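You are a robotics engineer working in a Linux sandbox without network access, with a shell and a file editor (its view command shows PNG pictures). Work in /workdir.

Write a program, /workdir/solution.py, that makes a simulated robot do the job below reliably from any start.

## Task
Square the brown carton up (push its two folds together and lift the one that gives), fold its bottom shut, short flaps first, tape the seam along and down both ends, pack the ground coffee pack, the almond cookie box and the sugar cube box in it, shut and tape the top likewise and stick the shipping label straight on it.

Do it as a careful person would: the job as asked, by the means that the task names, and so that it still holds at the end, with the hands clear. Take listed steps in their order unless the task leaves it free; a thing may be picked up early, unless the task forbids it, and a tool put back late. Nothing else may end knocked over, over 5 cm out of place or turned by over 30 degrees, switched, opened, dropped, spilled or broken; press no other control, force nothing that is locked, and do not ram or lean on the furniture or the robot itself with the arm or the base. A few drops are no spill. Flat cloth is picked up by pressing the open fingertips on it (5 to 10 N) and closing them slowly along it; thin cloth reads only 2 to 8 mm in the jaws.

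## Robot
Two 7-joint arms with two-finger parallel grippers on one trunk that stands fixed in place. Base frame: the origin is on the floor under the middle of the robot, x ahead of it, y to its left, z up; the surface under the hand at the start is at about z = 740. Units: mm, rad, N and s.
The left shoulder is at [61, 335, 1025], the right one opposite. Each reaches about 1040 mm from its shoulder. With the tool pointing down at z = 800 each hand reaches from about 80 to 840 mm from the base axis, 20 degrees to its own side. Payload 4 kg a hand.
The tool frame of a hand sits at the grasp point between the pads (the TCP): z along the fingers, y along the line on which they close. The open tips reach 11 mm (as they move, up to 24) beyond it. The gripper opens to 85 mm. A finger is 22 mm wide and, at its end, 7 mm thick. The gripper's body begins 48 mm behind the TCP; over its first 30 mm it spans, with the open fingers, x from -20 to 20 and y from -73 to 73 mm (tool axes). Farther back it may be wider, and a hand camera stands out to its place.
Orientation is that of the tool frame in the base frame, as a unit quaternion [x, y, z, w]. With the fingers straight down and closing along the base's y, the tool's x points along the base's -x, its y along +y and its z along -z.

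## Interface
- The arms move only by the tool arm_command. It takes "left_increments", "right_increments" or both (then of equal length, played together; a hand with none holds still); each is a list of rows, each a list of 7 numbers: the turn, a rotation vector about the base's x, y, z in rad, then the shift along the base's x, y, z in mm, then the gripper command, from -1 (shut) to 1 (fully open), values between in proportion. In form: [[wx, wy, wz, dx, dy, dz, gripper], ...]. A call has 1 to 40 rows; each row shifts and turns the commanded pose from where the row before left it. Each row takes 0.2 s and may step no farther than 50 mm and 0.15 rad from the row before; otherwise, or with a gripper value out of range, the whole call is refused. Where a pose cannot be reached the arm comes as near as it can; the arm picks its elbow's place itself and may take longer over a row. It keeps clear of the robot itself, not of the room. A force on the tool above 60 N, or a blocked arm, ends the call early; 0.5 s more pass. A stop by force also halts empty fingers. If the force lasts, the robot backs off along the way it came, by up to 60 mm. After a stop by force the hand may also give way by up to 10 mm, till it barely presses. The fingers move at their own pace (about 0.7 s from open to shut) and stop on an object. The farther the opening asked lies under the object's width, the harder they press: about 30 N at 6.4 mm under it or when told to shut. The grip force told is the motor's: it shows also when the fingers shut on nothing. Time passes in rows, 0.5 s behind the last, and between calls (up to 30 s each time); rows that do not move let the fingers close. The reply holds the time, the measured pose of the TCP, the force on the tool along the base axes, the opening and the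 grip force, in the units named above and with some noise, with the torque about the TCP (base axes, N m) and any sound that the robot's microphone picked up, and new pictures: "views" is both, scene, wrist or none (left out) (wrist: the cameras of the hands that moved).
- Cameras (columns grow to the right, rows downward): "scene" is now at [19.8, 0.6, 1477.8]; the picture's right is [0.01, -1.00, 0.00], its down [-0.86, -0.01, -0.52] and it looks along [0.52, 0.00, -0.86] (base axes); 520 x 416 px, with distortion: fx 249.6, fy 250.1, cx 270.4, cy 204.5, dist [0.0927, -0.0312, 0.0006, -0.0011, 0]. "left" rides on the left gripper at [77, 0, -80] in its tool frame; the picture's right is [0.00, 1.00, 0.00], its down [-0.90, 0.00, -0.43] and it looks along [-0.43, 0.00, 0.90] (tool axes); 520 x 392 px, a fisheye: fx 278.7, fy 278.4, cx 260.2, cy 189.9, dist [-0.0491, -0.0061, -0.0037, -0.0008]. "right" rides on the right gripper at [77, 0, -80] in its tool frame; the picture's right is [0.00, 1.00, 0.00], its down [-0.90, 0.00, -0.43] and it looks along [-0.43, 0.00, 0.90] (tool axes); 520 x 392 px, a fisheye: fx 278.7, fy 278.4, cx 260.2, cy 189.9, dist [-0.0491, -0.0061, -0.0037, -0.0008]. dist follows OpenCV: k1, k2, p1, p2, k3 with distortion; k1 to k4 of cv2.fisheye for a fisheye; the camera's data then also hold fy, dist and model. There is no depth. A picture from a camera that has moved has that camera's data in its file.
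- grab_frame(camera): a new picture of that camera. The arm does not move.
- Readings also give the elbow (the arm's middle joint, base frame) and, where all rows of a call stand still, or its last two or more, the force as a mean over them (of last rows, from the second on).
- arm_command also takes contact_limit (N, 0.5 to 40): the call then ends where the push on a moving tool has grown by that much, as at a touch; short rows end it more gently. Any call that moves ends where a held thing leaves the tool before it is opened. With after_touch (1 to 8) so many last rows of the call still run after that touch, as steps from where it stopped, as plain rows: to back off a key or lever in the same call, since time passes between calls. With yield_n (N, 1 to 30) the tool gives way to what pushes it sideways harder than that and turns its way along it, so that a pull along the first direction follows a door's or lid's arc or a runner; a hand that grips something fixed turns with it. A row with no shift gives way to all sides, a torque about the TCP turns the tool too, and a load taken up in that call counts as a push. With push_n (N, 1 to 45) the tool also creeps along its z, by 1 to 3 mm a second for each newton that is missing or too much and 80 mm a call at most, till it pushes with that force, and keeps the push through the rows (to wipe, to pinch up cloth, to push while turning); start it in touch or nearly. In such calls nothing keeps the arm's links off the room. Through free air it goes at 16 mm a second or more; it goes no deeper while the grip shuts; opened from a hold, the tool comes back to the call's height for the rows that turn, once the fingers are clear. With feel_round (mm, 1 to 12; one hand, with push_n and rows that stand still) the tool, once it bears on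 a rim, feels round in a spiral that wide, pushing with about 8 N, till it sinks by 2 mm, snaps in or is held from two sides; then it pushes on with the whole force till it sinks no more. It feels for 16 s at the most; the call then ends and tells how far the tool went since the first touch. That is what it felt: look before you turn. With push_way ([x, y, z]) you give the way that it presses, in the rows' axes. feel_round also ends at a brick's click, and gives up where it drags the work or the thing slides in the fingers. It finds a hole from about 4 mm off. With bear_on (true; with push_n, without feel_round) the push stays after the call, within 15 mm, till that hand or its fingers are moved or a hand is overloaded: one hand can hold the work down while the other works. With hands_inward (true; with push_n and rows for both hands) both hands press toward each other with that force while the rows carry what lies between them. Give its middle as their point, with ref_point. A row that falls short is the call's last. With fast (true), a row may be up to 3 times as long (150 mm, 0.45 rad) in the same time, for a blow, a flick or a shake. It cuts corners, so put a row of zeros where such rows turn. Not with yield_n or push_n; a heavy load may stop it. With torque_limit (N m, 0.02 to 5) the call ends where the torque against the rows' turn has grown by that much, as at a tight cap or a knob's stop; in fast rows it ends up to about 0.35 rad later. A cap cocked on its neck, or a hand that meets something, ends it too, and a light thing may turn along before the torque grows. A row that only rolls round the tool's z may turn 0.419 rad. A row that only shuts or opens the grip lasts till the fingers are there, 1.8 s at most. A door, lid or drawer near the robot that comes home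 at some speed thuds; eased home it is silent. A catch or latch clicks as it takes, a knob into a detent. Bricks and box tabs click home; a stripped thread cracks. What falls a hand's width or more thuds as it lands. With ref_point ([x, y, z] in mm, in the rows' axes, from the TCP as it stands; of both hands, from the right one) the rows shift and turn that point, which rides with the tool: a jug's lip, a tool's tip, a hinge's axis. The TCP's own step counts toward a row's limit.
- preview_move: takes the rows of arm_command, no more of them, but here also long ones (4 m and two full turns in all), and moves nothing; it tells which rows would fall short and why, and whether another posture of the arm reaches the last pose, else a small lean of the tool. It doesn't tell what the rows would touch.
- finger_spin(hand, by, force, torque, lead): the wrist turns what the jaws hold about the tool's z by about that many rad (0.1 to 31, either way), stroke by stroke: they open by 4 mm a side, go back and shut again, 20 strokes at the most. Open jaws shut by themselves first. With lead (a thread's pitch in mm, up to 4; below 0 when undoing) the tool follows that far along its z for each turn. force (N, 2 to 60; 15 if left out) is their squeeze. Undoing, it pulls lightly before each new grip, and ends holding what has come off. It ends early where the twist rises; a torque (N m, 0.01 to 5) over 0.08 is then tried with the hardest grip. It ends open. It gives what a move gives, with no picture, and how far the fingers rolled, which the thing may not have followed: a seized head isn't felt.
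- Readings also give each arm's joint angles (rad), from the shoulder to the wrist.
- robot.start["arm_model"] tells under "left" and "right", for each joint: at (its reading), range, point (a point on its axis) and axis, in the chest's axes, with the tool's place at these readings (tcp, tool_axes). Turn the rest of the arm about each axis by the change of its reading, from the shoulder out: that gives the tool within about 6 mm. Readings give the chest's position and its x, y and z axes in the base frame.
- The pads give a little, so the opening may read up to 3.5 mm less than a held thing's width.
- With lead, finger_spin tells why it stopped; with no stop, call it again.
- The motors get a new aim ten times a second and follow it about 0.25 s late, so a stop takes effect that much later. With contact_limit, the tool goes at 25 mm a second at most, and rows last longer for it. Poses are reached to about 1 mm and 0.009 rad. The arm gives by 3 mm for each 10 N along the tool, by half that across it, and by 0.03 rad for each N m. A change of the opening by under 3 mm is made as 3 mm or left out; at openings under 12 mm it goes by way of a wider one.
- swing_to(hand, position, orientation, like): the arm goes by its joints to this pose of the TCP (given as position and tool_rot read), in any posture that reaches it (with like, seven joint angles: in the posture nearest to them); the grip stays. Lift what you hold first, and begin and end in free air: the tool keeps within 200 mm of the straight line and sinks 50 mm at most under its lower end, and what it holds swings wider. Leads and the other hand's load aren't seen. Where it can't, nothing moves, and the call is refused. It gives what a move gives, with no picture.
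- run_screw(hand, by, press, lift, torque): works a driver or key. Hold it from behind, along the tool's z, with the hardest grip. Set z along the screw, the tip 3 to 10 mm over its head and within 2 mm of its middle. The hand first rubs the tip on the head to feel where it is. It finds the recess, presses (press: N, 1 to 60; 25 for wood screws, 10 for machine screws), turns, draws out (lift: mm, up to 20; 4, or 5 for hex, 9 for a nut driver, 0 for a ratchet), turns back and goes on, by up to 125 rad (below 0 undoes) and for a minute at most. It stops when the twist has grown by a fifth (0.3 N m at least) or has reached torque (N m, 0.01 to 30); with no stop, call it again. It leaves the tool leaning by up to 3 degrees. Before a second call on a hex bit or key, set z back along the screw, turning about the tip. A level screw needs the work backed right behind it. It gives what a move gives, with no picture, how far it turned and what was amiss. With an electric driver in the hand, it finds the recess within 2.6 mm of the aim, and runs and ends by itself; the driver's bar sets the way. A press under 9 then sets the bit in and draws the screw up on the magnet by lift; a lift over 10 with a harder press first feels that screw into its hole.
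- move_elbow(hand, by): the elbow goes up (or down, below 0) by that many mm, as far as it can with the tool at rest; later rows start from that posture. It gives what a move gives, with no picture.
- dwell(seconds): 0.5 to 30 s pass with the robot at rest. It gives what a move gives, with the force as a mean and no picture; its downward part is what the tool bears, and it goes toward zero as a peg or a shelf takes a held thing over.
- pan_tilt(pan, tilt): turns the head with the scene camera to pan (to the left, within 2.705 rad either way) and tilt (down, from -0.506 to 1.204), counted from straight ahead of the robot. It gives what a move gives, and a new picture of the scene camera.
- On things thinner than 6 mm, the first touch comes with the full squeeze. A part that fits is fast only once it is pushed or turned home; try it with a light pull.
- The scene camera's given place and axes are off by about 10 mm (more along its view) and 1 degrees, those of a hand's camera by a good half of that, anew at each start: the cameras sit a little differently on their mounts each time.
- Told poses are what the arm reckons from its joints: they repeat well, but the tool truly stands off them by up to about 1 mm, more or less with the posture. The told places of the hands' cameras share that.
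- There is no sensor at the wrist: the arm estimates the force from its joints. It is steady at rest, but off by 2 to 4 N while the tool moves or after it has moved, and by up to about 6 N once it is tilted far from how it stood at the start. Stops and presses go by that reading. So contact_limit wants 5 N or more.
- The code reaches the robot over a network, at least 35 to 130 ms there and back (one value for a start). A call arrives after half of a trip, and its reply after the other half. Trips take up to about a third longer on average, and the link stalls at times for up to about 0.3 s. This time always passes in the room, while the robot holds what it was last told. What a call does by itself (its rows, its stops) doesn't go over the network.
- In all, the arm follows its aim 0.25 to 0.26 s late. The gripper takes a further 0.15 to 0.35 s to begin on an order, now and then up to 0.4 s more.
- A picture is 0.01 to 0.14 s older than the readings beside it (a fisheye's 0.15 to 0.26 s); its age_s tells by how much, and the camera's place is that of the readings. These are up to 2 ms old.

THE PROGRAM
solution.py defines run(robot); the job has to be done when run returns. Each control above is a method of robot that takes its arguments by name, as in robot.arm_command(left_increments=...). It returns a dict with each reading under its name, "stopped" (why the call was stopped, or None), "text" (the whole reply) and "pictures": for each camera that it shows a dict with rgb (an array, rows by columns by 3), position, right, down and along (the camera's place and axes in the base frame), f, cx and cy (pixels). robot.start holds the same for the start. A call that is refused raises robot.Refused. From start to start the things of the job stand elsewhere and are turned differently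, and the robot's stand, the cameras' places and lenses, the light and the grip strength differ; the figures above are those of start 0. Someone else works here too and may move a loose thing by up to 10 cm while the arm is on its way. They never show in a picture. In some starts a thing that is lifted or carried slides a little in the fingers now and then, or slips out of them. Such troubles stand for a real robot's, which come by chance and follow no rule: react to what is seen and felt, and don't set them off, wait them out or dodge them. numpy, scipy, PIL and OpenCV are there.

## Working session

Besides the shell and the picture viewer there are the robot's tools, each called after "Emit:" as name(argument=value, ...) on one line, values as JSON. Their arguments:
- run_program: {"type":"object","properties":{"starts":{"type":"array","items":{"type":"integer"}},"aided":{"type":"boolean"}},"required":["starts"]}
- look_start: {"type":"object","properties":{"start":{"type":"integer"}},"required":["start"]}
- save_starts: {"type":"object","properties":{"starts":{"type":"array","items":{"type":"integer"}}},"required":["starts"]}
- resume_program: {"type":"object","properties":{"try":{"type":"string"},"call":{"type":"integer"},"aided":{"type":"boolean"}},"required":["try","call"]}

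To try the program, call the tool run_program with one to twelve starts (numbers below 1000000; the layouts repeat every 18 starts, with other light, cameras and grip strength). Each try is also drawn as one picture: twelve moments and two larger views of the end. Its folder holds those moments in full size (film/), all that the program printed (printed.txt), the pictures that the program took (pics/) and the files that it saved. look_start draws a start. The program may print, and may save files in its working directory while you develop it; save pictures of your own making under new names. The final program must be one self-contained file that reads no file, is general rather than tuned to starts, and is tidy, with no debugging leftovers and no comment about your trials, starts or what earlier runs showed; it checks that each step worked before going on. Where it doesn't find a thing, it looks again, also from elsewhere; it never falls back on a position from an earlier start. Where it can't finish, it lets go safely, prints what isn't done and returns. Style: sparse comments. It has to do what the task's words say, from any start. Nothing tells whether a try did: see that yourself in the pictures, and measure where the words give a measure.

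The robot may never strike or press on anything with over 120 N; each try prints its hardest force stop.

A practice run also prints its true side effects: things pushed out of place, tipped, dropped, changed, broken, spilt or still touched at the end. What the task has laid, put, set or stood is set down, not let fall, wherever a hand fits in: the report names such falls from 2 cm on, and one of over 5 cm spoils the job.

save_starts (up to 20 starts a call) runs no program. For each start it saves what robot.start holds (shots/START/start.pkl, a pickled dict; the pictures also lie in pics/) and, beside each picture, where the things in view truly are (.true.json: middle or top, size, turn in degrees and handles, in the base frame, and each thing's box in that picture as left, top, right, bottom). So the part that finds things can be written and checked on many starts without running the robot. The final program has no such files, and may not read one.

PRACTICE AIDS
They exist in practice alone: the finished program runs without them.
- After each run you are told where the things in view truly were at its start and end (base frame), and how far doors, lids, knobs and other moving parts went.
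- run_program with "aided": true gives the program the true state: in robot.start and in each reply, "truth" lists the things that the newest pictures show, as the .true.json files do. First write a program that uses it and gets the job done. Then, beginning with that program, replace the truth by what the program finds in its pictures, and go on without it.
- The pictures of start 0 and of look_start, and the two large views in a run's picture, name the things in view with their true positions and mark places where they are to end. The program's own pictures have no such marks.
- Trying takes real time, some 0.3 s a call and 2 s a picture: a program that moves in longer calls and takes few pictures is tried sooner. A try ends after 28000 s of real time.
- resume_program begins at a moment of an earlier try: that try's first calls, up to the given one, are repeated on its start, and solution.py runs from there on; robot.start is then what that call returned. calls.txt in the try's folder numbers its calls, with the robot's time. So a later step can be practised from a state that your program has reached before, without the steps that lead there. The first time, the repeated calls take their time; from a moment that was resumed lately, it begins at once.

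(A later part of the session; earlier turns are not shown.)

```bash
cd /workdir && cat src/40_cam.py src/42_looks.py src/44_eyes.py
```

```text
LENS, LENS_AXES = vec(77, 0, -80), tool((-0.43, 0, 0.9027), Y)


def climb(score, x, steps, sizes=(1, 0.3)):
    """Where the score is greatest near x."""
    x = np.asarray(x, float)
    for size in sizes:
        simplex = x + size * np.vstack([0 * x, np.diag(steps)])
        x = minimize(lambda v: -score(v), x, method="Nelder-Mead", options={"initial_simplex": simplex, "xatol": 0.1, "fatol": np.inf}).x
    return x


def paint(canvas, uv, value=1):
    cv2.fillConvexPoly(canvas, cv2.convexHull(np.round(np.clip(uv, -3e4, 3e4) * 16).astype(np.int32)), value, cv2.LINE_8, 4)


class View:
    """A picture with the camera that took it."""

    def __init__(self, pic):
        self.rgb = np.asarray(pic["rgb"])
        self.eye = vec(*pic["position"])
        self.axes = Rot.from_matrix(np.column_stack([pic["right"], pic["down"], pic["along"]])).as_matrix()
        self.f, self.c = vec(pic["f"], pic.get("fy", pic["f"])), vec(pic["cx"], pic["cy"])
        self.k, self.fisheye = np.append(pic.get("dist", []), np.zeros(5)), pic.get("model") == "fisheye"
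        self.tool = self.axes @ LENS_AXES.T
        self.tcp = self.eye - self.tool @ LENS
        self.maps = {}

    def mounted(self, error):
        """The view with its camera shifted (mm) and turned about the fingertips (degrees), both in its own axes."""
        view, pivot = copy.copy(self), (vec(0, 0, 8) - LENS) @ LENS_AXES
        view.axes = self.axes @ cv2.Rodrigues(np.radians(error[3:]))[0]
        view.eye = self.eye + self.axes @ (error[:3] + pivot) - view.axes @ pivot
        return view

    def project(self, points):
        x, y, z = np.moveaxis((points - self.eye) @ self.axes, -1, 0)
        k = self.k
        if self.fisheye:
            r = np.maximum(np.hypot(x, y), 1e-9)
            t = np.minimum(np.arctan2(r, z), 1.5)
            s = t * (1 + t**2 * (k[0] + t**2 * (k[1] + t**2 * (k[2] + t**2 * k[3])))) / r
            return np.stack([x * s, y * s], -1) * self.f + self.c
        x, y = x / np.maximum(z, 1e-3), y / np.maximum(z, 1e-3)
        r = np.minimum(x * x + y * y, 2.6)
        s = 1 + r * (k[0] + r * (k[1] + r * k[4]))
        return np.stack([x * s + 2 * k[2] * x * y + k[3] * (r + 2 * x * x), y * s + k[2] * (r + 2 * y * y) + 2 * k[3] * x * y], -1) * self.f + self.c

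    def sample(self, points, image):
        uv = np.atleast_2d(self.project(points).astype(np.float32).T).T
        return cv2.remap(image, uv[..., 0], uv[..., 1], cv2.INTER_LINEAR).reshape(points.shape[:-1] + image.shape[2:])

    def hues(self):
        """Red over green, green over blue and the brightness, as logarithms."""
        r, g, b = np.log(cv2.GaussianBlur(self.rgb.astype(np.float32), (0, 0), 0.7) + 6).transpose(2, 0, 1)
        return r - g, g - b, np.maximum(np.maximum(r, g), b)

    def cast(self):
        """The hue in which this camera shows the steel table."""
        u, w, light = (self.sample(Place(0, 0, 0).put(filled(380, 850, -450, 100, 0, 6)), m) for m in self.hues())
        grey = (np.abs(u - 0.05) < 0.11) & (np.abs(w - 0.07) < 0.13) & (light > 4.6) & (light < 5.48)
        return (float(np.median(u[grey])), float(np.median(w[grey]))) if grey.sum() > 50 else (0.06, 0.09)

    def classify(self, cast, opening=None):
        """Maps that tell from -1 to 1 whether a pixel is of a kind; they are 0 where the hand's own fingers are."""
        u, w, light = self.hues()
        unclipped = np.clip((5.55 - light) / 0.06, 0, 1)
        u, w = u - cast[0] * unclipped, w - cast[1] * unclipped
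        least, chroma = np.minimum.reduce, np.hypot(u, w)
        ink = cv2.morphologyEx(light, cv2.MORPH_BLACKHAT, np.ones((21, 21), np.uint8))
        maps = {"red": (u - 1.2 * np.abs(w) - 0.12) / 0.1, "yellow": least([w - 1.7 * u - 0.1, w - 0.27]) / 0.1, "blue": (-u - w - 0.22) / 0.12,
                "orange": least([(u + w - 0.66) / 0.1, (w - 0.7 * u) / 0.08, (3 * u - w) / 0.08]),
                "brown": least([(u - 0.095) / 0.04, (w - 0.11) / 0.06, (w - 0.6 * u) / 0.05, (2.6 * u - w) / 0.05]),
                "black": least([(4.6 - light) / 0.25, (0.3 - chroma) / 0.1]), "white": least([(light - 5.1) / 0.2, (0.18 - chroma) / 0.06]),
                "ink": (ink - 0.3) / 0.2, "any": 1 + 0 * u}
        for kind in ("red", "yellow", "blue"):
            maps[kind] = np.maximum(maps[kind], np.clip((light - 5.25) / 0.2, 0, 0.7) - 1)
        seen = np.ones(u.shape, np.float32)
        if self.fisheye:
            seen[np.hypot(*(np.indices(u.shape).T - self.c[::-1]).T) > 262] = 0
            for part in finger_parts(opening):
                paint(seen, self.project(self.tcp + part @ self.tool.T), 0)
        self.maps = {kind: np.clip(m, -1, 1) * seen for kind, m in maps.items()}
        return self


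def finger_parts(opening):
    w, z = opening / 2, tip(opening)
    pad = np.vstack([block(-13, 11, w - 0.7, w + 8, z - 42, z - 1), block(-10, 8, w, w + 14, z - 42, z - 5)])
    link = np.vstack([block(-15, 15, w + 2, w + 36, z - 52, z - 41), block(-17, 17, 0, min(72, w + 60), -75, -68)])
    return [part * (1, s, 1) for part in (pad, link) for s in (1, -1)]


def mount_error(views):
    """How a hand's camera sits off its told place, from the outline of the open fingertips."""
    view, bright = views[0], np.max([v.rgb.max(2) for v in views], 0).astype(np.float32)
    edges = (((10, 44.5, 8.8), (10, 49, 8.8), Z), ((10, 50.3, 7), (10, 50.3, 2), Y), ((6, 42.1, 9), (-8, 42.4, 9), -Y), ((-12, 43.5, 5), (-12, 43.4, -16), -Y))
    rim = np.vstack([np.linspace(a, b, 10) * (1, s, 1) for a, b, _ in edges for s in (1, -1)]) @ view.tool.T + view.tcp
    out = np.repeat([n * (1, s, 1) for _, _, n in edges for s in (1, -1)], 10, 0) @ view.tool.T

    def error(x):
        return vec(*x[:3], 0, 0, x[3])

    def contrast(x, width):
        outside, inside = view.mounted(error(x)).sample(np.array([rim + out * width, rim - out * width]), bright)
        return float(np.tanh((outside - inside) / 120).mean())
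    x = max(itertools.product(*[range(-18, 19, 3)] * 3, [0]), key=lambda x: contrast(x, 2.5))
    for width in (2, 1, 0.5):
        x = climb(lambda x: contrast(x, width), x, (1.5, 1.5, 1.5, 0.7))
    return error(x)


class Sight:
    """A view's maps around some points, redrawn as a plain pinhole picture, in which convex parts can be tried."""

    def __init__(self, view, points, coarse=1):
        self.eye, self.axes = view.eye, tool(points.mean(0) - view.eye, view.axes[:, 0])
        self.f, self.corner = view.f[0] / coarse, 0
        uv = np.clip(self.project(points), -1.6 * self.f, 1.6 * self.f)
        self.corner, self.size = uv.min(0), np.ptp(uv, axis=0).astype(int) + 2
        pixels = (np.indices(self.size).T + self.corner) / self.f
        rays = self.eye + np.dstack([pixels, np.ones(self.size[::-1])]) @ self.axes.T
        uv = view.project(rays).astype(np.float32)
        self.maps = {kind: cv2.remap(cv2.blur(m, (coarse | 1,) * 2), uv, None, cv2.INTER_LINEAR) for kind, m in view.maps.items()}

    def project(self, points):
        q = (points - self.eye) @ self.axes
        return q[:, :2] / np.maximum(q[:, 2:], 1) * self.f - self.corner

    def score(self, parts):
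        """How well the parts (kind, weight, points), the later before the earlier, agree with the picture; their area in view; their whole area."""
        shapes = [self.project(points) for _, _, points in parts]
        uv = np.vstack(shapes)
        (a, b), (c, d) = np.clip(uv.min(0), 0, self.size - 1).astype(int), np.clip(uv.max(0) + 2, 1, self.size).astype(int)
        canvas = np.zeros((d - b, c - a), np.uint8)
        for k, uv in enumerate(shapes):
            paint(canvas, uv - (a, b), k + 1)
        sums = np.zeros(3)
        for k, (kind, weight, _) in enumerate(parts):
            own = canvas == k + 1
            sums += weight * self.maps[kind][b:d, a:c][own].sum(), abs(weight) * self.maps["any"][b:d, a:c][own].sum(), abs(weight) * own.sum()
        return sums


def halo(kind, size, z, middle=0, width=20):
    return kind, -0.5, block(middle - size[0] / 2 - width, middle + size[0] / 2 + width, -size[1] / 2 - width, size[1] / 2 + width, z, z)


def on_leaflet(weight, up, across, height, width):
    return "ink", weight, vec(*[(0.45 * t, b, 0.89 * t) for t in (up - height / 2, up + height / 2) for b in (across - width / 2, across + width / 2)])


def goods_looks(kind, a, b, c):
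    body = block(-a / 2, a / 2, -b / 2, b / 2, 0, c)
    return [halo(kind, (a, b), c / 2), (kind, 0.5, body), (kind, 2, body[1::2]), (kind, 0.6, block(7 - a / 2, a / 2 - 7, 7 - b / 2, b / 2 - 7, c, c))]


COLOUR = dict(zip(GOODS, ("red", "yellow", "blue")))
LOOKS = {
    "flat carton": [halo("brown", (341, 241), 5, 70.5), ("brown", 1, block(-99, 240, -120.5, 120.5, 2, 10)),
                    *(("ink", 6, block(37, 42, 52 * s, 120 * s, 11, 11)) for s in (1, -1))],
    "tape gun": [("red", 1, block(-152, -26, -27.5, -6.5, 14, 44)), ("orange", 1, drum(36, 10, 54, 5, 53, 24)), ("red", 1, drum(36, 10, 37, 54, 54, 24))],
    "label": [halo("black", (110, 120), 15, 30), ("black", 1, block(-25, 85, -60, 60, 0, 18)), ("black", 1, block(-15, 39, -45, 45, 0, 72)),
              ("any", 0, block(-15, 39, -45, 45, 75, 75)), ("white", 1, block(-50, 50, -29, 29, 75, 75))],
    "leaflet": [*(on_leaflet(-0.5, up, 0, 85, 410) for up in (47, 132, 217)), *(on_leaflet(1, 217, b, 55, 48) for b in (150, 50, -50, -150)),
                *(on_leaflet(1, 132, b, 50, 66) for b in (150, 50, -50)), *(on_leaflet(1, 47, b, 55, 85) for b in (100, -100))],
    **{name: goods_looks(COLOUR[name], *size) for name, size in GOODS.items()},
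}
YAWS = {name: range(-72, 73, 8) if name in ("label", "leaflet") else range(0, 180 if name in GOODS else 360, 10) for name in LOOKS}


def tube_looks(lean=8):
    """The squared carton lying on a short wall; it leans to the left."""
    walls = block(-121, 121, -73, 73, 0, 208 * cosd(lean))
    return [halo("brown", (242, 146 + 208 * sind(lean)), 200), ("brown", 1, walls + np.outer(walls[:, 2] - 103, Y * sind(lean)))]


def open_looks(rim, far, near, splay, skew):
    """The open carton; its short flaps stand out by the angles far and near, its long ones by splay, give or take skew."""
    parts = [("brown", 1, block(-104, 104, -74, 74, rim - 60, rim - 2))]
    for out, angle in zip((X, -X, Y, -Y), (far, near, splay + skew, splay - skew)):
        half, away, z = (68, 102, rim - 4) if out[0] else (99, 72, rim)
        axes = np.array([np.cross(Z, out), out * cosd(angle) - Z * sind(angle), Z * cosd(angle) + out * sind(angle)])
        parts.append(("brown", 1, block(-half, half, -2, 2, 0, 70) @ axes + out * away + Z * z))
    return parts


def open_shape(rim, short, splay):
    """What a fit of the open carton needs if its flaps stand out by about those angles."""
    return lambda *angles: open_looks(rim, *angles), (short, 3 - short / 10), (short, 3 - short / 10), (splay, 3 + splay / 3), (0, 3)


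def shut_looks(top, taped):
    """The shut carton; its seam is a dark line or lies under tape."""
    seam = ("orange", 0.5, block(-104, 104, -24, 24, top, top)) if taped else ("ink", 8, block(-98, 98, -0.8, 0.8, top, top))
    return [halo("brown", (208, 148), top, 0, 12), ("any", 0, block(-108, 108, -78, 78, 0, top - 60)), ("brown", 1, block(-104, 104, -74, 74, top - 90, top)), seam]


def label_looks(z):
    return [halo("white", (100, 58), z, 0, 10), ("white", 1, block(-50, 50, -29, 29, z, z)), ("white", 0.2, block(-45, 45, -25, 25, z, z))]


def placed(parts, place, shear=0):
    return [(kind, weight, place.put(points + np.outer(points[:, 1], X * sind(shear)))) for kind, weight, points in parts]


def match(views, shape, start, steps, margin=30):
    """Refines the numbers in start till the parts shape(numbers) suit the views; gives them and the agreement, up to 1."""
    start, steps = np.asarray(start, float), np.asarray(steps, float)
    around = (np.vstack([points for _, _, points in shape(start)])[:, None] + margin * block(-1, 1, -1, 1, 0, 0)).reshape(-1, 3)

    def score(x):
        parts = shape(x)
        return np.sum([sight.score(parts) for sight in sights], 0)
    x = start
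    for coarse in (3, 1):
        sights = [Sight(view, around, coarse) for view in views]
        stiff = 3e-4 * score(start)[1]
        x = climb(lambda x: score(x)[0] - stiff * (((x - start) / steps)**2).sum(), x, steps * coarse / 3)
    total, seen, whole = score(x)
    return x, total / max(seen, 0.4 * whole / len(views), 1)


def candidates(view, parts, centre, reach, yaws):
    """The few places around centre at which the parts, as seen from above, suit a view best."""
    grid = centre * (1, 1, 0) + Z * TABLE + np.moveaxis(np.mgrid[-reach - 250:reach + 251:5, -reach - 250:reach + 251:5, :1], 0, -1)[:, :, 0]
    plans = [view.sample(grid + Z * (points[:, 2].mean() + points[:, 2].max()) / 2, view.maps[kind]) * weight for kind, weight, points in parts]
    half, found = int(max(np.hypot(*points[:, :2].T).max() for _, _, points in parts) / 5) + 1, []
    for yaw in yaws:
        stencil = np.zeros((2 * half + 1,) * 2, np.uint8)
        for k, (_, _, points) in enumerate(parts):
            paint(stencil, (points @ rot(Z, yaw).T)[:, 1::-1] / 5 + half, k + 1)
        score = sum(cv2.filter2D(plan, -1, np.float32(stencil == k + 1), borderType=cv2.BORDER_CONSTANT) for k, plan in enumerate(plans))[50:-50, 50:-50]
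        i, j = np.unravel_index(score.argmax(), score.shape)
        found.append((-score[i, j], Place(*grid[50 + i, 50 + j, :2], yaw)))
    out = []
    for _, place in sorted(found, key=lambda f: f[0]):
        if all(norm(place.c - p.c) > 40 or abs(wrap(place.yaw - p.yaw)) > 35 for p in out):
            out.append(place)
    return out[:3]


def locate(views, parts, guesses):
    """The fits (agreement, place) of the parts near the guesses, the best first."""
    fits = [match(views, lambda x: placed(parts, Place(*x)), (*g.c[:2], g.yaw), (8, 8, 4)) for g in guesses]
    return [(agreement, Place(*x)) for x, agreement in sorted(fits, key=lambda f: -f[1])]


def gun_in_hand(view):
    """How the gun sits in the hand, from the circles on its roll, and how sharp they are."""
    log = np.log(cv2.GaussianBlur(view.rgb.astype(np.float32), (0, 0), 0.8) + 6)
    circle = vec(*[(cosd(t), sind(t), 0) for t in range(0, 360, 5)])
    radii, heights = vec(14.1, 36.2, 38.7, 54.3)[:, None, None], vec(3.9, 0, 0, 0)[:, None, None]
    rings = (("red", 28, 1), ("red", 35, 1), ("orange", 41, 1), ("orange", 46, 1), ("orange", 52, 1), ("orange", 57, -0.5))

    def world(x, points):
        return view.tcp + (x[:3] + points @ Gun(droop=x[3]).R) @ view.tool.T

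    def colours(x):
        return sum(view.sample(world(x, circle * r), view.maps[kind]).mean() * w for kind, r, w in rings)

    def sharpness(x, width):
        points = world(x, np.array([circle * (radii + w) + Z * heights for w in (-width, width)]))
        inside, outside = view.sample(points.reshape(2, -1, 3), log).reshape(2, 4, -1, 3)
        seen = view.sample(points.reshape(2, -1, 3), view.maps["any"]).min(0).reshape(4, -1) > 0.99
        step = np.vstack([(outside - inside)[:3].sum(-1) * [[-1], [-1], [1]], np.abs(outside - inside)[3].sum(-1)])
        return float(((np.tanh(step / 0.7) * seen).sum(1) / np.maximum(seen.sum(1), 25)).mean())
    fits = []
    for droop in (2, 13, 24, 35):
        x = max(itertools.product(range(48, 105, 5), [-27], range(-40, 61, 5)), key=lambda x: colours(vec(*x, droop)))
        x = climb(lambda x: colours(vec(*x, droop)), x, (3, 2, 3), (1,))
        fits.append(climb(lambda x: sharpness(x, 1.2), (*x, droop), (2, 1.5, 2, 3)))
    x = max(fits, key=lambda x: sharpness(x, 1.2))
    x = climb(lambda x: sharpness(x, 0.5), x, (0.5, 0.5, 0.5, 1.5))
    return Gun(vec(36.3, 10, 25.5) - Gun(droop=x[3]).R @ x[:3], x[3]), sharpness(x, 0.8)


class Eyes:
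    """Finds things in the cameras' pictures. Where a thing isn't seen, the answer is None."""

    def __init__(self, bot):
        self.bot = bot
        self.error, self.cast = {"scene": np.zeros(6)}, {}
        self.samples = {h: [View(bot.last["pictures"][h])] for h in HANDS}
        self.overview, self.rough = None, {}

    def grab(self, cam):
        reply = self.bot.robot.grab_frame(camera=cam)
        dbg_truth(reply, dbg_tag(), cam, self.bot)
        return View(reply["pictures"][cam])

    def calibrate(self, h, view):
        """Learns from the first few pictures of the open hand how its camera sits and how it shows colours."""
        if len(self.samples[h]) < 5 and self.bot.width[h] > 84:
            self.samples[h].append(view)
            self.error[h] = mount_error(self.samples[h])
            self.cast[h] = np.median([v.cast() for v in self.samples[h]], 0)
            dbg("   mount", h, self.error[h], self.cast[h])

    def view(self, cam):
        view = self.grab(cam)
        if cam in HANDS:
            self.calibrate(cam, view)
        return view.mounted(self.error[cam]).classify(self.cast.setdefault(cam, view.cast()), self.bot.width.get(cam))

    def sightings(self, view, name):
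        """Where on the table the head's camera seems to see a thing."""
        centre, reach = (vec(900, -200, 0), 350) if name == "leaflet" else (vec(720, -150, 0), 520)
        return [place for agreement, place in locate([view], LOOKS[name], candidates(view, LOOKS[name], centre, reach, YAWS[name])) if agreement > 0.3]

    def survey(self):
        for h in HANDS:
            self.view(h)
        self.overview = self.view("scene")
        self.rough = {name: place for name in LOOKS for place in self.sightings(self.overview, name)[:1]}
        return dict(self.rough)

    def align(self, places):
        """Corrects the head's camera by the places that the hands' cameras found, and gives the leaflet's place as it then shows."""
        pairs = [(middle(n, self.rough[n]), middle(n, p)) for n, p in places.items() if n in self.rough and n != "leaflet"]
        rough, exact = np.moveaxis(vec(*pairs) + Z * 25, 1, 0)
        pixels = self.overview.project(rough)

        def misfit(error):
            return np.append((self.overview.mounted(error).project(exact) - pixels) / 0.7, error / (8, 8, 15, 1, 1, 1))
        self.error["scene"] = least_squares(misfit, np.zeros(6), loss="cauchy", f_scale=2).x
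        dbg("   scene", self.error["scene"], "%.1f" % np.abs(misfit(self.error["scene"])[:-6]).max())
        return next(iter(self.sightings(self.overview.mounted(self.error["scene"]), "leaflet")), None)

    def search(self, name):
        """Yields the sightings of a thing as the head looks this way and that."""
        for pan, tilt in ((0, 1.03), (-0.5, 0.9), (0.5, 0.9), (0, 0.7)):
            self.bot.read(self.bot.robot.pan_tilt(pan=pan, tilt=tilt), HANDS)
            yield from self.sightings(self.view("scene"), name)[:2]

    def find(self, name, guess, cams):
        """The place of a thing that lies within a good hand's width of the guess."""
        views, parts = [self.view(cam) for cam in cams], LOOKS[name]
        agreement, place = locate(views, parts, [guess, *(c for view in views for c in candidates(view, parts, guess.c, 130, YAWS[name]))])[0]
        dbg_found(self.bot, name, place, agreement)
        if name in GOODS:
            place = place.moved(0, 0, 180 * round((guess.yaw - place.yaw) / 180))
        return Place(*place.c[:2], guess.yaw + wrap(place.yaw - guess.yaw)) if agreement > 0.45 else None

    def carton(self, cam, guess, looks, *free):
        """The carton's place; looks makes its parts from the free numbers, each given as (usual value, spread)."""
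        view, (values, spreads) = self.view(cam), np.reshape(free, (-1, 2)).T

        def fit(g):
            return match([view], lambda x: placed(looks(*x[4:]), Place(*x[:3]), x[3]), (*g.c[:2], g.yaw, 0, *values), (8, 8, 4, 2, *spreads), 50)
        x, agreement = fit(guess)
        if agreement < 0.65:
            others = map(fit, candidates(view, looks(*values), guess.c, 120, guess.yaw + np.arange(-30, 31, 10)))
            x, agreement = max([(x, agreement + 0.05), *others], key=lambda f: f[1])
        dbg_carton(self.bot, guess, x, agreement)
        return Place(*x[:3]) if agreement > 0.45 else None

    def slip(self, h, name):
        """How far one of the goods has slid lengthwise in the hand (tool axes), and how much lower it hangs."""
        view, size = self.view(h), GOODS[name]
        p, R, _ = grasp_pose(Place(0, 0, 0), size)
        centre = Z * size[2] / 2

        def shape(x):
            moved = [(kind, weight, (points - centre) @ rot(Y, x[3]).T + x[:3] + centre + Z * TABLE) for kind, weight, points in LOOKS[name][1:]]
            return [(kind, weight, view.tcp + (points - p) @ R @ view.tool.T) for kind, weight, points in moved]
        x, agreement = match([view], shape, (0, 0, 0, 0), (8, 1, 3, 5))
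        dbg_held(self.bot, h, name, x, agreement)
        return (x[0] * R[0], max(0, size[0] / 2 * abs(sind(x[3])) - x[2])) if agreement > 0.3 else None

    def packed(self, h, name, box):
        """Tells whether the colour of one of the goods shows inside the carton."""
        view = self.view(h)
        area = (view.sample(box.put(filled(-95, 95, -65, 65, 55, 4)), view.maps[COLOUR[name]]) > 0).mean() * 190 * 130
        dbg("   packed %s %.0f" % (name, area))
        return area > 1200

    def taped(self, box, top):
        """Tells whether tape, which has more colour than the card, lies all along the seam under the right hand's camera."""
        view = self.view("right")
        u, w, _ = view.hues()
        on, *beside = (view.sample(box.put(np.linspace((-90, b, top), (90, b, top), 19)), u + w) for b in (0, -45, 45))
        dbg("   taped", np.percentile(on - np.mean(beside, 0), (0, 20, 50)))
        return np.percentile(on - np.mean(beside, 0), 20) > 0.12

    def label(self, guess, z):
        """The place of the label, which is about z over the table, under the right hand's camera."""
        agreement, place = locate([self.view("right")], label_looks(z), [guess])[0]
        dbg_found(self.bot, "label", place, agreement)
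        return place if agreement > 0.3 else None

    def gun(self):
        gun, sharpness = gun_in_hand(self.view("right"))
        dbg_gun(self.bot, gun, sharpness)
        return gun if sharpness > 0.55 else None
```

```bash
cd /workdir && cat src/50_paths.py src/60_plan.py; sed -n 294,306p src/70_job.py
```

```text
STAND_HOLD, FLIP_HOLD = ((52, 0), 35, 1), ((0, 18), 45, 2)
RIM_UP, RIM_DOWN, FLOOR, SHOVE, SPLAY = 106, 172, 8, 165, 60


def press_pose(h, flat, turn, z):
    """Shut fingertips over the flat carton, the two hands side by side on a line turned against its length."""
    line = flat.moved(70, 0, turn)
    point = line.at(-90 * SIDE[h], 0, z)
    return touching(within_reach(h, point * (1, 1, 0) + Z * 860, tool(-Z, line.e2)), point, -Z, 0)


def lifter_axes(flat, angle):
    return rot(flat.e2, -np.interp(angle, (40, 85), (0, 20))) @ tool(-Z, flat.e1)


def lifter_pose(flat, angle, reach=193, back=0):
    """The left fingertips at the rim of the front wall, which stands at that angle on its hinge."""
    return tips_at(lifter_axes(flat, angle), flat.at(100 - back - reach * cosd(angle), 0, 3 + reach * sind(angle)), 50, 11)


def blocker_pose(flat, lean, gap, back=0):
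    """The right fingertips behind the right fold."""
    R = tool(-Z * cosd(lean) - flat.e1 * sind(lean), -flat.e1)
    return tips_at(R, flat.at(240 - back + gap, 0, 2 + 22 * sind(lean)), 50, 11)


def opening_paths(flat):
    """Both hands from the folds to where the front wall stands upright; the carton slides to the left meanwhile."""
    left, right = [], []
    for a in (0, 3, 6, 10, *range(15, 90, 5), 89):
        k = np.clip((a - 25) / 55, 0, 1)
        left.append(lifter_pose(flat, a, 193, SHOVE * k))
        right.append(blocker_pose(flat, 46 * k, -5 + 7 * k, SHOVE * k))
    for a, gap in ((94, 6), (99, 14), (103, 26), (105, 45)):
        left.append(lifter_pose(flat, a, 193 + (a - 89) * 0.3, SHOVE))
        right.append(blocker_pose(flat, 46, gap, SHOVE))
    right += [shifted(right[-1], flat.e1 * a + Z * z) for a, z in ((40, 30), (120, 130), (150, 225))]
    return {"left": left + left[-1:] * 3, "right": right}


def bending_pose(flat, angle, lift=0):
    """The right fingertips on the top wall of the tube, close to its left fold."""
    along = np.interp(angle, (105, 114, 122, 129), (121, 128, 128, 120)) - SHOVE - 200 * cosd(angle)
    return tips_at(tool(-Z - flat.e1 * 1.6, -flat.e1), flat.at(along, 0, 6.5 + lift + 200 * sind(angle)), 50, -11)


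def clamp_pose(h, box, z, roll, gap, hold, most, firm):
    """A hand flat on a long wall. The carton's middle is z over the table; roll is 0 upright, 90 lying, 180 bottom up.
    hold is the hands' place across the carton and towards its top, most how steeply they come down on it when it stands."""
    inward, up, slope = -SIDE[h] * box.e2, Z * cosd(roll) + box.e1 * sind(roll), most * cosd(roll)
    grip = box.at(0, 0, z) + np.cross(up, box.e2) * hold[0] + up * hold[1]
    edge = math.copysign(11, slope)
    gap *= max(firm, 1 + 3 * sind(slope)**2) if gap < 0 else 1
    return tips_at(tool(inward * cosd(slope) - up * sind(slope), up), grip + up * edge - inward * (74 + gap), 60, edge)


def standing_path(h, tube, spot, gap):
    path = [clamp_pose(h, tube, z, 90, gap, *STAND_HOLD) for z in (104, 210)]
    return path + [clamp_pose(h, tube.toward(spot, k * k), 210, 90 + 90 * k, gap, *STAND_HOLD) for k in np.linspace(0, 1, 13)[1:]]


def flipping_path(h, box, spot, gap):
    """The carton is turned over in the air before the robot, where both wrists have room."""
    air = Place(450, -130, 3)
    path = [clamp_pose(h, box, z, 180, gap, *FLIP_HOLD) for z in (121, 215)]
    for k in np.linspace(0, 1, 25)[1:]:
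        there = min(1, 3.5 * k, 3.5 * (1 - k))
        path.append(clamp_pose(h, (box if k < 0.5 else spot).toward(air, there), 215 + 30 * there, 180 - 180 * k, gap, *FLIP_HOLD))
    return path


class Flap:
    """A hand's poses on a flap that it bends by some angle from upright, away from out. The hand leans to its own side."""

    def __init__(self, h, box, hinge, out, opening, reach, leans):
        self.side, self.across, self.hinge, self.out, self.opening, self.reach, self.leans = SIDE[h], box.e2, hinge, out, opening, reach, leans

    def pose(self, angle, lift=0):
        R = tool(-Z - self.across * self.side * np.interp(angle, (-45, 15), self.leans), -self.across)
        n, along = -Z * sind(angle) - self.out * cosd(angle), Z * cosd(angle) - self.out * sind(angle)
        return touching(R, self.hinge + along * self.reach - n * (4 + lift), n, self.opening)

    def approach(self, splay):
        """The way to the outer face of a flap that stands out by up to splay."""
        pose = self.pose(-splay, 18 - splay / 6)
        return [shifted(pose, self.out * splay * 0.45 + Z * 70), shifted(pose, self.out * splay * 0.45), pose]


def short_flaps(box, rim):
    return {h: Flap(h, box, box.at(-100 * s, -8 * s, rim - 4), -box.e1 * s, 0, 46, (0.38, 0.38)) for h, s in SIDE.items()}


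def long_flaps(box, rim):
    return {h: Flap(h, box, box.at(0, 70 * s, rim), box.e2 * s, 60, 50, (0.75, 1.2)) for h, s in SIDE.items()}


def spread_flaps(box, rim):
    return {h: Flap(h, box, box.at(0, 74 * s, rim), -box.e2 * s, 30, 48, (0.4, 0.4)) for h, s in SIDE.items()}


def holding_pose(box, rim, lift):
    """The open right hand along the carton, one finger on each short flap."""
    return tips_at(tool(-Z, -box.e2), box.at(0, -38, rim - 24 + lift), 85)


def span_pose(box, rim):
    """The open left hand across the seam, one finger on each long flap."""
    return tips_at(tool(-Z, -box.e1), box.at(-50, 0, rim + 4), 85)


def span_approach(box, rim):
    span = span_pose(box, rim)
    return [reaching("left", (span[0] + Z * 85 + box.e2 * 40, tool(-Z, -box.e1 - box.e2), 85)), reaching("left", shifted(span, Z * 55))]


def side_pose(box, rim):
    """The left hand on the left rim of the shut carton, clear of the seam."""
    return tips_at(tool(-Z - box.e2 * 0.9, -box.e2), box.at(0, 60, rim + 11), 85)


ROLLER, ROLLER_END = vec(141, -50, 0), 113.5
GUN_GRIP, FAR_LEAN, NEAR_LEAN = vec(-43, -17, 1), -12, -51


class Gun:
    """The tape gun as the right hand holds it: the TCP's place and axes in the gun's frame."""

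    def __init__(self, p=GUN_GRIP, droop=0):
        self.p, self.droop, self.R = p, droop, rot(Y, -droop) @ FORWARD

    def pose(self, box, a, z, lean, b=0):
        """The hand's pose with the roller at that place of the carton; lean 0 is nose down, below 0 nose ahead."""
        nose, back = -Z * cosd(lean) - box.e1 * sind(lean), box.e1 * cosd(lean) - Z * sind(lean)
        A = np.column_stack([nose, back, np.cross(nose, back)])
        return box.at(a, b, z) + A @ (self.p - ROLLER), A @ self.R, 0

    def roller(self, p, R):
        return p + R @ self.R.T @ (ROLLER - self.p)

    def course(self, box, top, lean):
        """The outline of the whole run, from beside the far wall to the cut."""
        marks = ((135, top + 70, -25, -100), (140, top + 20, -25), (140, top - 50, lean), (112, top - 50, lean), (112, top + 8, lean),
                 (0, top + 8, lean), (-110, top + 8, -51), (-110, top - 64, -51), (-110, top - 52, -38), (-135, top - 55, -38), (-135, top - 30, -30, -120))
        return [self.pose(box, *m) for m in marks]


def label_poses(label, goal, top):
    """The left hand, its fingers dipping a little, beside the label's free end, on it, and holding it just over the goal."""
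    d = rot(Z, -72) @ X
    R, corner = tool(d, np.cross(Z, d)), -39 * X - 12 * d
    on = tips_at(label.R @ R @ rot(X, 8), label.put(corner + Z * 75), 30)
    return shifted(on, label.R @ d * -44), on, tips_at(goal.R @ R @ rot(X, 15), goal.put(corner + Z * (top + 10)), 0)


def dipped(pose, lift, angle):
    """A level hand's pose, lifted and with its fingers turned down."""
    return pose[0] + Z * lift, pose[1] @ rot(X, angle), pose[2]


def label_path(label, box):
    beside, on, lay = label_poses(label, box.moved(0, 38), RIM_UP + 4)
    return [dipped(beside, 145, 27), dipped(beside, 50, 6), beside, on, dipped(on, 125, 27), dipped(lay, 80, 20), lay, shifted(lay, -box.e1 * 40)]


def overlook_pose(box, top):
    """The right hand with its camera straight over the carton."""
    R = tool(-Z + box.e1 * 0.2, box.e1)
    return box.at(25, 0, top + 235) - R @ LENS, R, 85


def peering_pose(h, point, height):
    """A hand at that height that points at a thing, leaning away from its shoulder as far as it must."""
    way = unit((point - SHOULDER[h]) * (1, 1, 0))
    poses = [(point + (Z - way * slope) * (height - point[2]), tool(way * slope - Z, X), 85) for slope in np.linspace(0, 1.2, 13)]
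    return next((pose for pose in poses if norm(wrist(h, pose)) < 690), poses[-1])


def grasp_pose(place, size, lift=0):
    """A hand on one of the goods, leaning so that its camera and its back stand out equally far."""
    R = tool(-Z + place.e1 * 0.17, place.e1)
    return (*tips_at(R, place.at(3, 0, size[2] - 22 + lift), size[1])[:2], size[1] + 18)


def drag_pose(R, place, size, lift):
    return touching(R, place.at(0, 0, size[2] + lift), -Z, 0)


def stow_pose(box, size, along, level):
    """A hand with one of the goods in the carton, leaning away from the nearer end."""
    place = box.moved(along, 0, -90)
    p, R, opening = grasp_pose(place, size)
    lean, middle = rot(box.e2, -along / 3), place.at(0, 0, size[2] / 2)
    return middle + lean @ (p - middle) + Z * (level + size[1] / 2 * sind(abs(along) / 3)), lean @ R, opening


def first_easy(arms, ranked, paths, enough=0.2, tries=14):
    """The first of the ranked (cost, place) whose paths the arms manage well, else the best of them."""
    top, choice = -9.0, None
    for cost, place in ranked[:tries]:
        ease = 9.0
        for h, path in paths(place):
            ease = min(ease, arms[h].best(path)[0])
            if ease <= top:
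                break
        dbg("   try %.0f %.0f %.0f cost %.0f ease %.2f" % (*place.c[:2], place.yaw, cost, ease))
        if ease > top:
            top, choice = ease, place
        if ease > enough:
            break
    if choice is None:
        raise Trouble("there is no room to work in")
    return choice


def spaced(ranked):
    """The ranked places without those that lie close to a better one."""
    out = []
    for cost, place in sorted(ranked, key=lambda r: r[0]):
        if all(norm(place.c - p.c) + 4 * abs(place.yaw - p.yaw) > 28 for _, p in out):
            out.append((cost, place))
        if len(out) == 60:
            break
    return out


def squaring_place(arms, places):
    """Where the flat carton has to lie so that both hands fit at its folds."""
    flat = places["flat carton"]
    room, depth = Room({k: v for k, v in places.items() if k != "flat carton"}), ground(places)
    zero = Place(0, 0, 0)
    poses = [lifter_pose(zero, 0, 207), blocker_pose(zero, 0, 7), *opening_paths(zero)["right"][6:20:3]]
    hands = zero.local(np.vstack([hand_points(p) for p in poses]))
    hands = hands[hands[:, 2] < 90]
    rim, walls = np.vstack([outline(-100, 241, -121, 121, 5), filled(-60, 200, -80, 80, 5, 45)]), block(-60, 200, -45, 45, 0, 0)
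    centre = flat.at(70, 0)
    options = [flat] + [Place(centre[0] + dx, centre[1] + dy, yaw).moved(-70, 0)
                        for dx in range(-240, 181, 20) for dy in range(-90, 91, 10) for yaw in range(-120, -59, 6)]
    ranked = []
    for group in (options[i:i + 200] for i in range(0, len(options), 200)):
        fingers, edges = (room.gap(np.array([o.put(points) for o in group])) for points in (hands, rim))
        inside = depth(np.array([o.put(walls) for o in group])).min(-1)
        for o, f, e, d in zip(group, fingers, edges, inside):
            x, y, _ = o.at(70, 0)
            cost = 4 * max(0, 14 - f) + 20 * max(0, 4 - f) + 3 * max(0, -d) + 0.05 * abs(o.yaw + 88)**1.7 + 0.3 * max(0, 380 - x)
            cost += 0.8 * max(0, norm((o.at(140 - SHOVE, 0) - (61, 335, TABLE))) - 700)
            if o is not flat:
                cost += 15 + 5 * max(0, 10 - e) + 0.08 * norm(o.at(70, 0) - centre) + 0.1 * abs(o.yaw - flat.yaw)
            ranked.append((cost, o))
    least = min(4, room.gap(flat.put(rim))) - 6
    ranked = spaced((cost + 6 * max(0, least - room.gap(np.vstack([slide_place(flat, o, k).put(rim) for k in np.linspace(0, 1, 9)]))), o)
                    for cost, o in sorted(ranked, key=lambda r: r[0])[:250])

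    def paths(o):
        tube = o.moved(170 - SHOVE, 0, 90)
        yield "left", opening_paths(o)["left"][::8]
        yield "right", opening_paths(o)["right"][::8] + [bending_pose(o, 100, 30), bending_pose(o, 129)]
        for h in HANDS:
            yield h, [clamp_pose(h, tube, z, 90, gap, *STAND_HOLD) for z, gap in ((200, 45), (104, 45), (104, -6), (210, -6))]
    return first_easy(arms, ranked, paths)


def slide_place(flat, goal, k):
    return flat.moved(70, 0).toward(goal.moved(70, 0), k).moved(-70, 0)


def working_place(arms, places, depth, rim, droops):
    """Where the carton has to stand: clear of the things, its seam in the direction that suits the arm with the gun."""
    room, zero = Room(places), Place(0, 0, 0)
    poses = [clamp_pose(h, zero, z, roll, gap, *hold) for h in HANDS for gap in (0, 30)
             for z, roll, hold in ((121, 180, STAND_HOLD), (121, 180, FLIP_HOLD), (55, 0, FLIP_HOLD))]
    hands = zero.local(np.vstack([hand_points(p) for p in poses]))
    hands = hands[hands[:, 2] < 110]
    gun = np.vstack([drum(112, 0, 32, rim - 60, rim - 30, 8), drum(150, 0, 32, rim - 60, rim - 30, 8), drum(200, 0, 30, rim + 20, rim + 90, 8)])
    body = filled(-104, 104, -74, 74, 5)
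    ranked = []
    for x, y in itertools.product(range(400, 611, 10), range(-330, -89, 10)):
        yaw = math.degrees(math.atan2(y + 345, x - 60)) - (x - 480) * 0.065 + np.interp(np.mean(droops), (0, 17, 35), (-5, 0, 4))
        o = Place(x, y, yaw)
        near = min(room.gap(o.put(hands)), room.gap(o.put(gun)))
        cost = 2 * max(0, 45 - room.gap(o.put(body))) + 3 * max(0, 15 - near) + 20 * max(0, 3 - min(near, room.gap(o.put(body)) - 8))
        cost += 0.3 * max(0, 110 - room.gap(o.put(body))) * (rim == RIM_UP)
        cost += 4 * max(0, 85 - depth(o.c)) + 0.15 * math.hypot(x - 470, y + 210) + 0.5 * max(0, math.hypot(x - 61, y - 335) - 715)
        ranked.append((cost, o))

    def paths(o):
        for droop in droops:
            yield "right", Gun(GUN_GRIP - X * droop * 0.4, droop).course(o, rim + 4, FAR_LEAN)
        yield "left", [*long_flaps(o, rim)["left"].approach(SPLAY if rim == RIM_UP else 30), span_pose(o, rim)]
    return first_easy(arms, spaced(ranked), paths, 0.15)


def labelling_place(arms, places, box):
    """Where the carton has to stand so that the left hand can hold the label level over it."""
    room = Room(places)
    ranked = [(0, box)]
    for dx, dy, yaw in itertools.product((0, 25, 50, 75), (0, -25, -50, -75), (5, 15, 25)):
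        o = Place(box.c[0] + dx, box.c[1] + dy, yaw)
        hands = np.vstack([hand_points(clamp_pose(h, o, 55, 0, gap, *FLIP_HOLD)) for h in HANDS for gap in (0, 30)])
        if room.gap(hands) > 8 and room.gap(o.put(filled(-104, 104, -74, 74, 5))) > 20:
            ranked.append((math.hypot(o.c[0] - 480, o.c[1] + 210) + abs(yaw - 15), o))
    return first_easy(arms, spaced(ranked), lambda o: [("left", label_path(places["label"], o))], 0.12)


def grasping(arms, room, place, size, then=()):
    """The hand, and the thing's place turned to suit it, for taking one of the goods and lifting it; None if it lies badly."""
    if room.gap(place.put(np.vstack([footprint(size, z) for z in (72, 110, 150, 175)]))) < 8:
        return None
    options = []
    for h, turned in itertools.product(HANDS, (place, place.moved(0, 0, 180))):
        path = [grasp_pose(turned, size, z) for z in (200, 130, 65, 0)]
        away = [norm(wrist(h, pose)) for pose in (path[0], *then)]
        if away[0] < 728 and room.gap(np.vstack([hand_points(p) for p in path])) > 6:
            options.append((5 * max(max(away), 690) + abs(roll_of(h, path[0][1]) + 50 * SIDE[h]) + 100 * (h == "right"), h, turned, path))
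    return next(((h, turned) for _, h, turned, path in sorted(options, key=lambda o: o[0]) if arms[h].best(path)[0] > 0.08), None)


def dragging(arms, room, depth, place, size):
    """The hand, its axes and the shift with which one of the goods can be dragged to where it can be taken, or None."""
    body = footprint(size)
    least = min(8, room.gap(place.put(body)) - 1)
    for length, heading in itertools.product((30, 55, 80, 110, 150), (180, 150, 210, 120, 240, 90, 270, 60, 300, 30, 330, 0)):
        d = vec(cosd(heading), sind(heading), 0) * length
        goal = Place(*(place.c + d)[:2], place.yaw)
        if depth(goal.c) < min(depth(place.c), 10) or min(room.gap(place.put(body) + d * k) for k in (0.25, 0.5, 0.75, 1)) < least:
            continue
        if not grasping(arms, room, goal, size) or not grasping(arms, room, Place(*(goal.c - unit(d) * 12)[:2], place.yaw), size):
            continue
        options = []
        for h, roll, lean in itertools.product(HANDS, (0, -45, 45, -90, 90), (0 * X, X, -X, Y, -Y)):
            R = within_reach(h, place.at(0, 0, 130), tool(-Z + lean * 0.45, rolled(h, roll)[:, 0]))
            path = [drag_pose(R, p, size, z) for p, z in ((place, 150), (place, 70), (place, 0), (goal, 0), (goal, 70), (goal, 150))]
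            gap = min(room.gap(np.vstack([hand_points(p) for p in path])), 20)
            if gap > 5:
                options.append((norm(place.c - SHOULDER[h]) / 10 + 15 * norm(lean) + abs(roll) / 10 - 2 * gap, h, R, path))
        for _, h, R, path in sorted(options, key=lambda o: o[0])[:6]:
            if arms[h].best(path)[0] > 0.08:
                return h, R, d
    return None


def spare_place(arms, h, room, depth, size):
    """A free place on the table where that hand can set one of the goods down, well away from the carton."""
    ranked = []
    for x, y, yaw in itertools.product(range(340, 661, 20), range(-40, 301, 20), (0, 35 * -SIDE[h], 70 * -SIDE[h])):
        o = Place(x, y, yaw)
        if depth(o.c) > -110 and depth(o.c - Y * 150) > 0:
            ranked.append((3 * max(0, 45 - room.gap(o.put(footprint(size)))) + max(0, -depth(o.c)) + 0.4 * max(0, 100 - y) + 0.1 * abs(x - 480), o))
    for _, o in spaced(ranked):
        path = [grasp_pose(o, size, z) for z in (200, 130, 65, 0)]
        if room.gap(np.vstack([hand_points(p) for p in path])) > 10 and arms[h].best(path)[0] > 0.08 and grasping(arms, room, o, size):
            return o
    raise Trouble("there is no room to set the goods aside")
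    def return_gun(self):
        """Lowers the gun onto its place; if its nose hangs, it turns level in the fingers as it lands."""
        bot, gun = self.bot, self.gun
        home, self.gun = self.places["tape gun"].moved(0.3 * gun.droop, 0), None

        def grip(z):
            return home.at(*gun.p[:2], max(29 + gun.p[2], 27) + z), home.R @ FORWARD, 0
        hang = 205 * sind(max(gun.droop, 0))
        bot.travel({"right": [grip(250), grip(0)]}, carrying=True)
        bot.go("right", grip(hang + 20), carrying=True)
        bot.go("right", grip(0), step=10, settle=1)
        bot.jaws("right", 55)
        bot.shift("right", Z * 110, settle=1)
```

```bash
cd /workdir && cat src/05_dbg.py | head -200; cat lg; cat mk.py
```

```text
import json, pickle, base64, sys, os, time, traceback
LOG, SEEN = open("log.txt", "w"), open("seen.jsonl", "w")
MOCK = [float(os.environ["MOCK_DROOP"])] if "MOCK_DROOP" in os.environ else None
RESUME, UNTIL, PEEK = None, 99, True
INSPECT = False
KNOWN, START = None, [-1]
np.set_printoptions(precision=2, suppress=True)


def dbg(*a):
    print(*a, file=LOG, flush=True)


class Counter:
    def __init__(self, robot):
        self.robot, self.start, self.Refused, self.calls = robot, robot.start, robot.Refused, 0

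    def __getattr__(self, name):
        def call(**k):
            self.calls += 1
            COUNT[0] = self.calls
            return getattr(self.robot, name)(**k)
        return call


COUNT, JOB = [0], [None]


def dbg_robot(robot):
    pic = robot.start["pictures"]["scene"]
    START[0] = KNOWN["F"].get("%.2f%.2f" % (pic["cx"], pic["f"]), -1)
    return Counter(robot)


def dbg_where():
    f = sys._getframe()
    while f and not (isinstance(f.f_locals.get("self"), Job) and f.f_code.co_name not in ("<lambda>", "park", "overlook", "roll", "lay")):
        f = f.f_back
    return "%s:%d" % (f.f_code.co_name, f.f_lineno) if f else ""


def dbg_call(b):
    r = b.last
    s = "#%d %s t=%.0f" % (COUNT[0], dbg_where(), r["t"])
    for h in HANDS:
        s += " |%s %s F%s w%.0f" % (h[0], ",".join("%.0f" % x for x in b.p[h]), ",".join("%.0f" % x for x in b.force[h]), b.width[h])
    if r.get("heard"):
        s += " heard=%s" % r["heard"]
    if r.get("stopped"):
        s += " STOP " + r["stopped"][11:].replace("the force on the tool changed by as much as was asked; the commanded pose now lies on the row's line, as far along as the tool got", "touch")
    dbg(s)
    dbg("        q", " | ".join(",".join("%.2f" % x for x in b.q[h]) + " e" + ",".join("%.0f" % x for x in r[h + "_elbow"]) + " g%.0f" % r[h + "_grip_force"] for h in HANDS))
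    for line in r["text"].split("\n"):
        if "out of reach" in line:
            dbg("   SHORT", line.replace("out of reach, approached as far as the arm can", "")[:200])


TRUTH = {}


def dbg_tag():
    f, names = sys._getframe(1), []
    while f:
        if isinstance(f.f_locals.get("self"), (Job, Eyes)) and f.f_code.co_name not in ("grab", "view", "see", "<lambda>", "<listcomp>", "<genexpr>"):
            names.append(f.f_code.co_name + (" " + f.f_locals["name"] if not names and isinstance(f.f_locals.get("name"), str) else ""))
        f = f.f_back
    return "<".join(names[:3])


def dbg_truth(r, tag, cam, bot=None):
    T = {t["name"].replace("brown carton ", ""): t for t in r.get("truth", [])}
    TRUTH.update({n: (COUNT[0], t) for n, t in T.items()})
    if not MOCK:
        job = JOB[0]
        extra = {"opening": bot.width.get(cam), "box": job and job.box and [*job.box.c[:2], job.box.yaw]} if bot else {}
        print(json.dumps({"call": COUNT[0], "tag": tag, "cam": cam, "truth": T, **extra}), file=SEEN, flush=True)
    return T


def dbg_recent(bot, name):
    def recent():
        return {n: t for n, (c, t) in TRUTH.items() if c >= COUNT[0] - 2}
    if name not in recent() and TRUTH and PEEK:
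        dbg_truth(bot.robot.grab_frame(camera="scene"), "peek truth", "scene")
    return recent()


def dbg_found(bot, name, place, q, *more):
    T = true_place(name, {n: t for n, (c, t) in TRUTH.items() if c >= COUNT[0] - 2 or name in ("leaflet", "flat carton")})
    dbg("   found", name, place and "%.0f %.0f %.1f" % (*place.c[:2], place.yaw), "q %.2f" % q, *("%.1f" % m for m in more),
        T and place and "ERR %.1f %.1f %.1f" % (*T.local(place.c)[:2], wrap(place.yaw - T.yaw, 180)) or "")


def dbg_carton(bot, guess, x, q):
    T = dbg_recent(bot, "brown carton")
    box, p = true_box(T, len(x) == 4 and T.get("brown carton", {}).get("tilt", 0) > 45 and T["brown carton"]["tilt"] < 135), Place(*x[:3])
    dbg("   carton q %.2f moved %.1f %.1f %.1f" % (q, *guess.local(p.c)[:2], p.yaw - guess.yaw), np.round(x[3:]), box and "ERR %.1f %.1f %.1f" % (*box.local(p.c)[:2], wrap(p.yaw - box.yaw, 90)) or "")
    if T:
        dbg_line(T, "seen")


def dbg_held(bot, h, name, x, q):
    t = dbg_recent(bot, name).get(name)
    p, R, _ = grasp_pose(Place(0, 0, 0), GOODS[name])
    dbg("   held", name, "q %.2f" % q, np.round(x, 1), "TRUE %s tilt %s" % (np.round(R @ (bot.R[h].T @ (vec(*t["centre"]) - bot.p[h])) + p - Z * (TABLE + GOODS[name][2] / 2), 1), t["tilt"]) if t else "")


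def dbg_gun(bot, gun, q):
    t, s = dbg_recent(bot, "red tape gun").get("red tape gun"), ""
    if t:
        R, p = bot.R["right"], bot.p["right"]
        c, h = R.T @ (vec(*t["centre"]) - p), R.T @ (vec(*t["handles"][0]) - p)
        droop = math.degrees(math.atan2((c - h)[2], (c - h)[0]))
        s = "TRUE %.1f %s" % (droop, np.round(-Gun(droop=droop).R @ c, 1))
    dbg("   gun droop %.1f q %.2f" % (gun.droop, q), np.round(gun.p, 1), s)


def dbg_line(T, tag):
    c = T.get("brown carton")
    s = "   T %s " % tag + ("c=%s yaw=%s tilt=%s " % (",".join("%.0f" % x for x in c["centre"]), c["yaw"], c["tilt"]) if c else "")
    s += " ".join("%s=%.0f" % ("".join(w[0] for w in n.split()[:2]), t["now"]) for n, t in sorted(T.items()) if "now" in t)
    if c and tag.startswith(("stow", "open", "label", "shut")):
        box = true_box(T)
        for n, t in T.items():
            if (n in GOODS or n == "shipping label") and norm(box.local(t["centre"])[:2]) < 130:
                s += " %s@%s,%d,%d" % (n.split()[1], ",".join("%.0f" % x for x in box.local(t["centre"])), wrap(t["yaw"] - box.yaw - 90, 180), t["tilt"])
    dbg(s)


def dbg_peek(b, tag, cam="scene"):
    if PEEK and not MOCK and (TRUTH or tag == "failed"):
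        T = dbg_truth(b.robot.grab_frame(camera=cam), "peek " + tag, cam)
        if T:
            dbg_line(T, tag)


def dbg_roller(b, gun, box, mark):
    A = b.R["right"] @ gun.R.T
    p = box.local(b.p["right"] + A @ (ROLLER - gun.p))
    dbg("   roller %.1f %.1f %.1f lean %.1f  aim %.1f %.1f  F %s" % (*p, math.degrees(math.atan2(-A[:, 0] @ box.e1, -A[2, 0])), mark[0], mark[1], np.round(b.force["right"] @ box.R, 1)))


def dbg_inspect(job, rim):
    if MOCK or not INSPECT:
        return
    b, box = job.bot, job.box
    job.park("right")
    for R, eye in ((tool(-Z + box.e1 * 1.0, box.e1), box.at(-220, 0, rim + 200)), (tool(-Z - box.e1 * 0.1, box.e1), box.at(250, 0, rim + 130))):
        p = eye - R @ (77, 0, -80)
        try:
            b.travel({"right": [(p, R, 85)]}, settle=1)
        except Trouble:
            pass
        dbg_peek(b, "inspect", "right")


def dbg_route(b, routes, paths):
    pass


def dbg_stage(job, k, name):
    JOB[0] = job
    if RESUME:
        state = pickle.loads(base64.b64decode(RESUME))
        if k < state["k"]:
            return True
        if k == state["k"]:
            job.bot.robot.calls = COUNT[0] = state["calls"]
            job.places = {n: Place(*v) for n, v in state["places"].items()}
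            job.box, job.droops = state["box"] and Place(*state["box"]), state["droops"]
            job.depth = ground({n: Place(*v) for n, v in state["first"].items()})
            job.first = state["first"]
            job.bot.aim, job.bot.grip = state["aim"], state["grip"]
            job.eyes.__dict__.update(state["eyes"])
            job.eyes.samples = {h: [0] * 9 for h in HANDS}
    flat = {n: (*p.c[:2], p.yaw) for n, p in job.places.items()}
    if k == 1:
        job.first = flat
    state = dict(k=k, calls=COUNT[0], places=flat, box=job.box and (*job.box.c[:2], job.box.yaw), droops=job.droops, first=getattr(job, "first", None),
                 aim=job.bot.aim, grip=job.bot.grip, eyes={a: v for a, v in job.eyes.__dict__.items() if a in ("error", "cast")})
    with open("stage%d.txt" % k, "w") as f:
        f.write(base64.b64encode(pickle.dumps(state)).decode())
    dbg("== %d %s  call %d t=%.0f" % (k, name, COUNT[0], job.bot.last["t"]), job.box and "box %.0f %.0f %.1f" % (*job.box.c[:2], job.box.yaw) or "")
    return k >= UNTIL


def dbg_fail(job, trouble):
    dbg("FAILED", trouble, "|", " ".join("%s:%d" % (f.name, f.lineno) for f in traceback.extract_tb(trouble.__traceback__)))
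    dbg_peek(job.bot, "failed")
    for h in HANDS:
        dbg_peek(job.bot, "failed", h)
#!/bin/bash
# lg RUN_start FROM TO : compact log
grep -v "^        q" runs/$1/log.txt | sed -e 's/stopped in //' -e 's/the force on the tool changed by as muc[a-z]*/touch/' -e 's/ \(bb\|bt\|fb\|ft\|lb\|lt\|rb\|rt\)=-\?[01]\b//g' | sed -n "${2:-1},${3:-400}p" | cut -c1-${4:-150}
"""mk.py [truth|final] [until=K] [resume=RUN:STAGE] [nopeek] -> solution.py"""
import sys,re,glob,py_compile,pickle,base64
a=sys.argv[1:]; opt=dict(x.split('=') for x in a if '=' in x)
files=sorted(glob.glob('/workdir/src/[0-9]*.py'))
if 'truth' in a: files=[f for f in files if '44_eyes' not in f]
if 'final' in a: files=[f for f in files if '05_dbg' not in f and '45_truth' not in f]
parts=[open(f).read() for f in files]
if 'truth' not in a: parts=[p.split('\n\nclass Eyes:\n    """Stand-in')[0] for p in parts]
s=''.join(parts)
if 'final' in a: s=''.join(l for l in s.splitlines(True) if not re.search(r'\bdbg\w*\(',l))
r=None
if 'resume' in opt:
    run,k=opt['resume'].split(':'); r=open(f'/workdir/runs/{run}/stage{k}.txt').read(); print('resume at call',pickle.loads(base64.b64decode(r))['calls'])
s=s.replace('RESUME, UNTIL, PEEK = None, 99, True','RESUME, UNTIL, PEEK = %r, %s, %s'%(r,opt.get('until',99),'nopeek' not in a))
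s=s.replace('INSPECT = False','INSPECT = %s'%('inspect' in a)).replace('KNOWN, START = None','KNOWN, START = '+open('/workdir/tmp/known.json').read())
out=opt.get('out','/workdir/solution.py'); open(out,'w').write(s); py_compile.compile(out,doraise=True); print(s.count('\n'),'lines')
```

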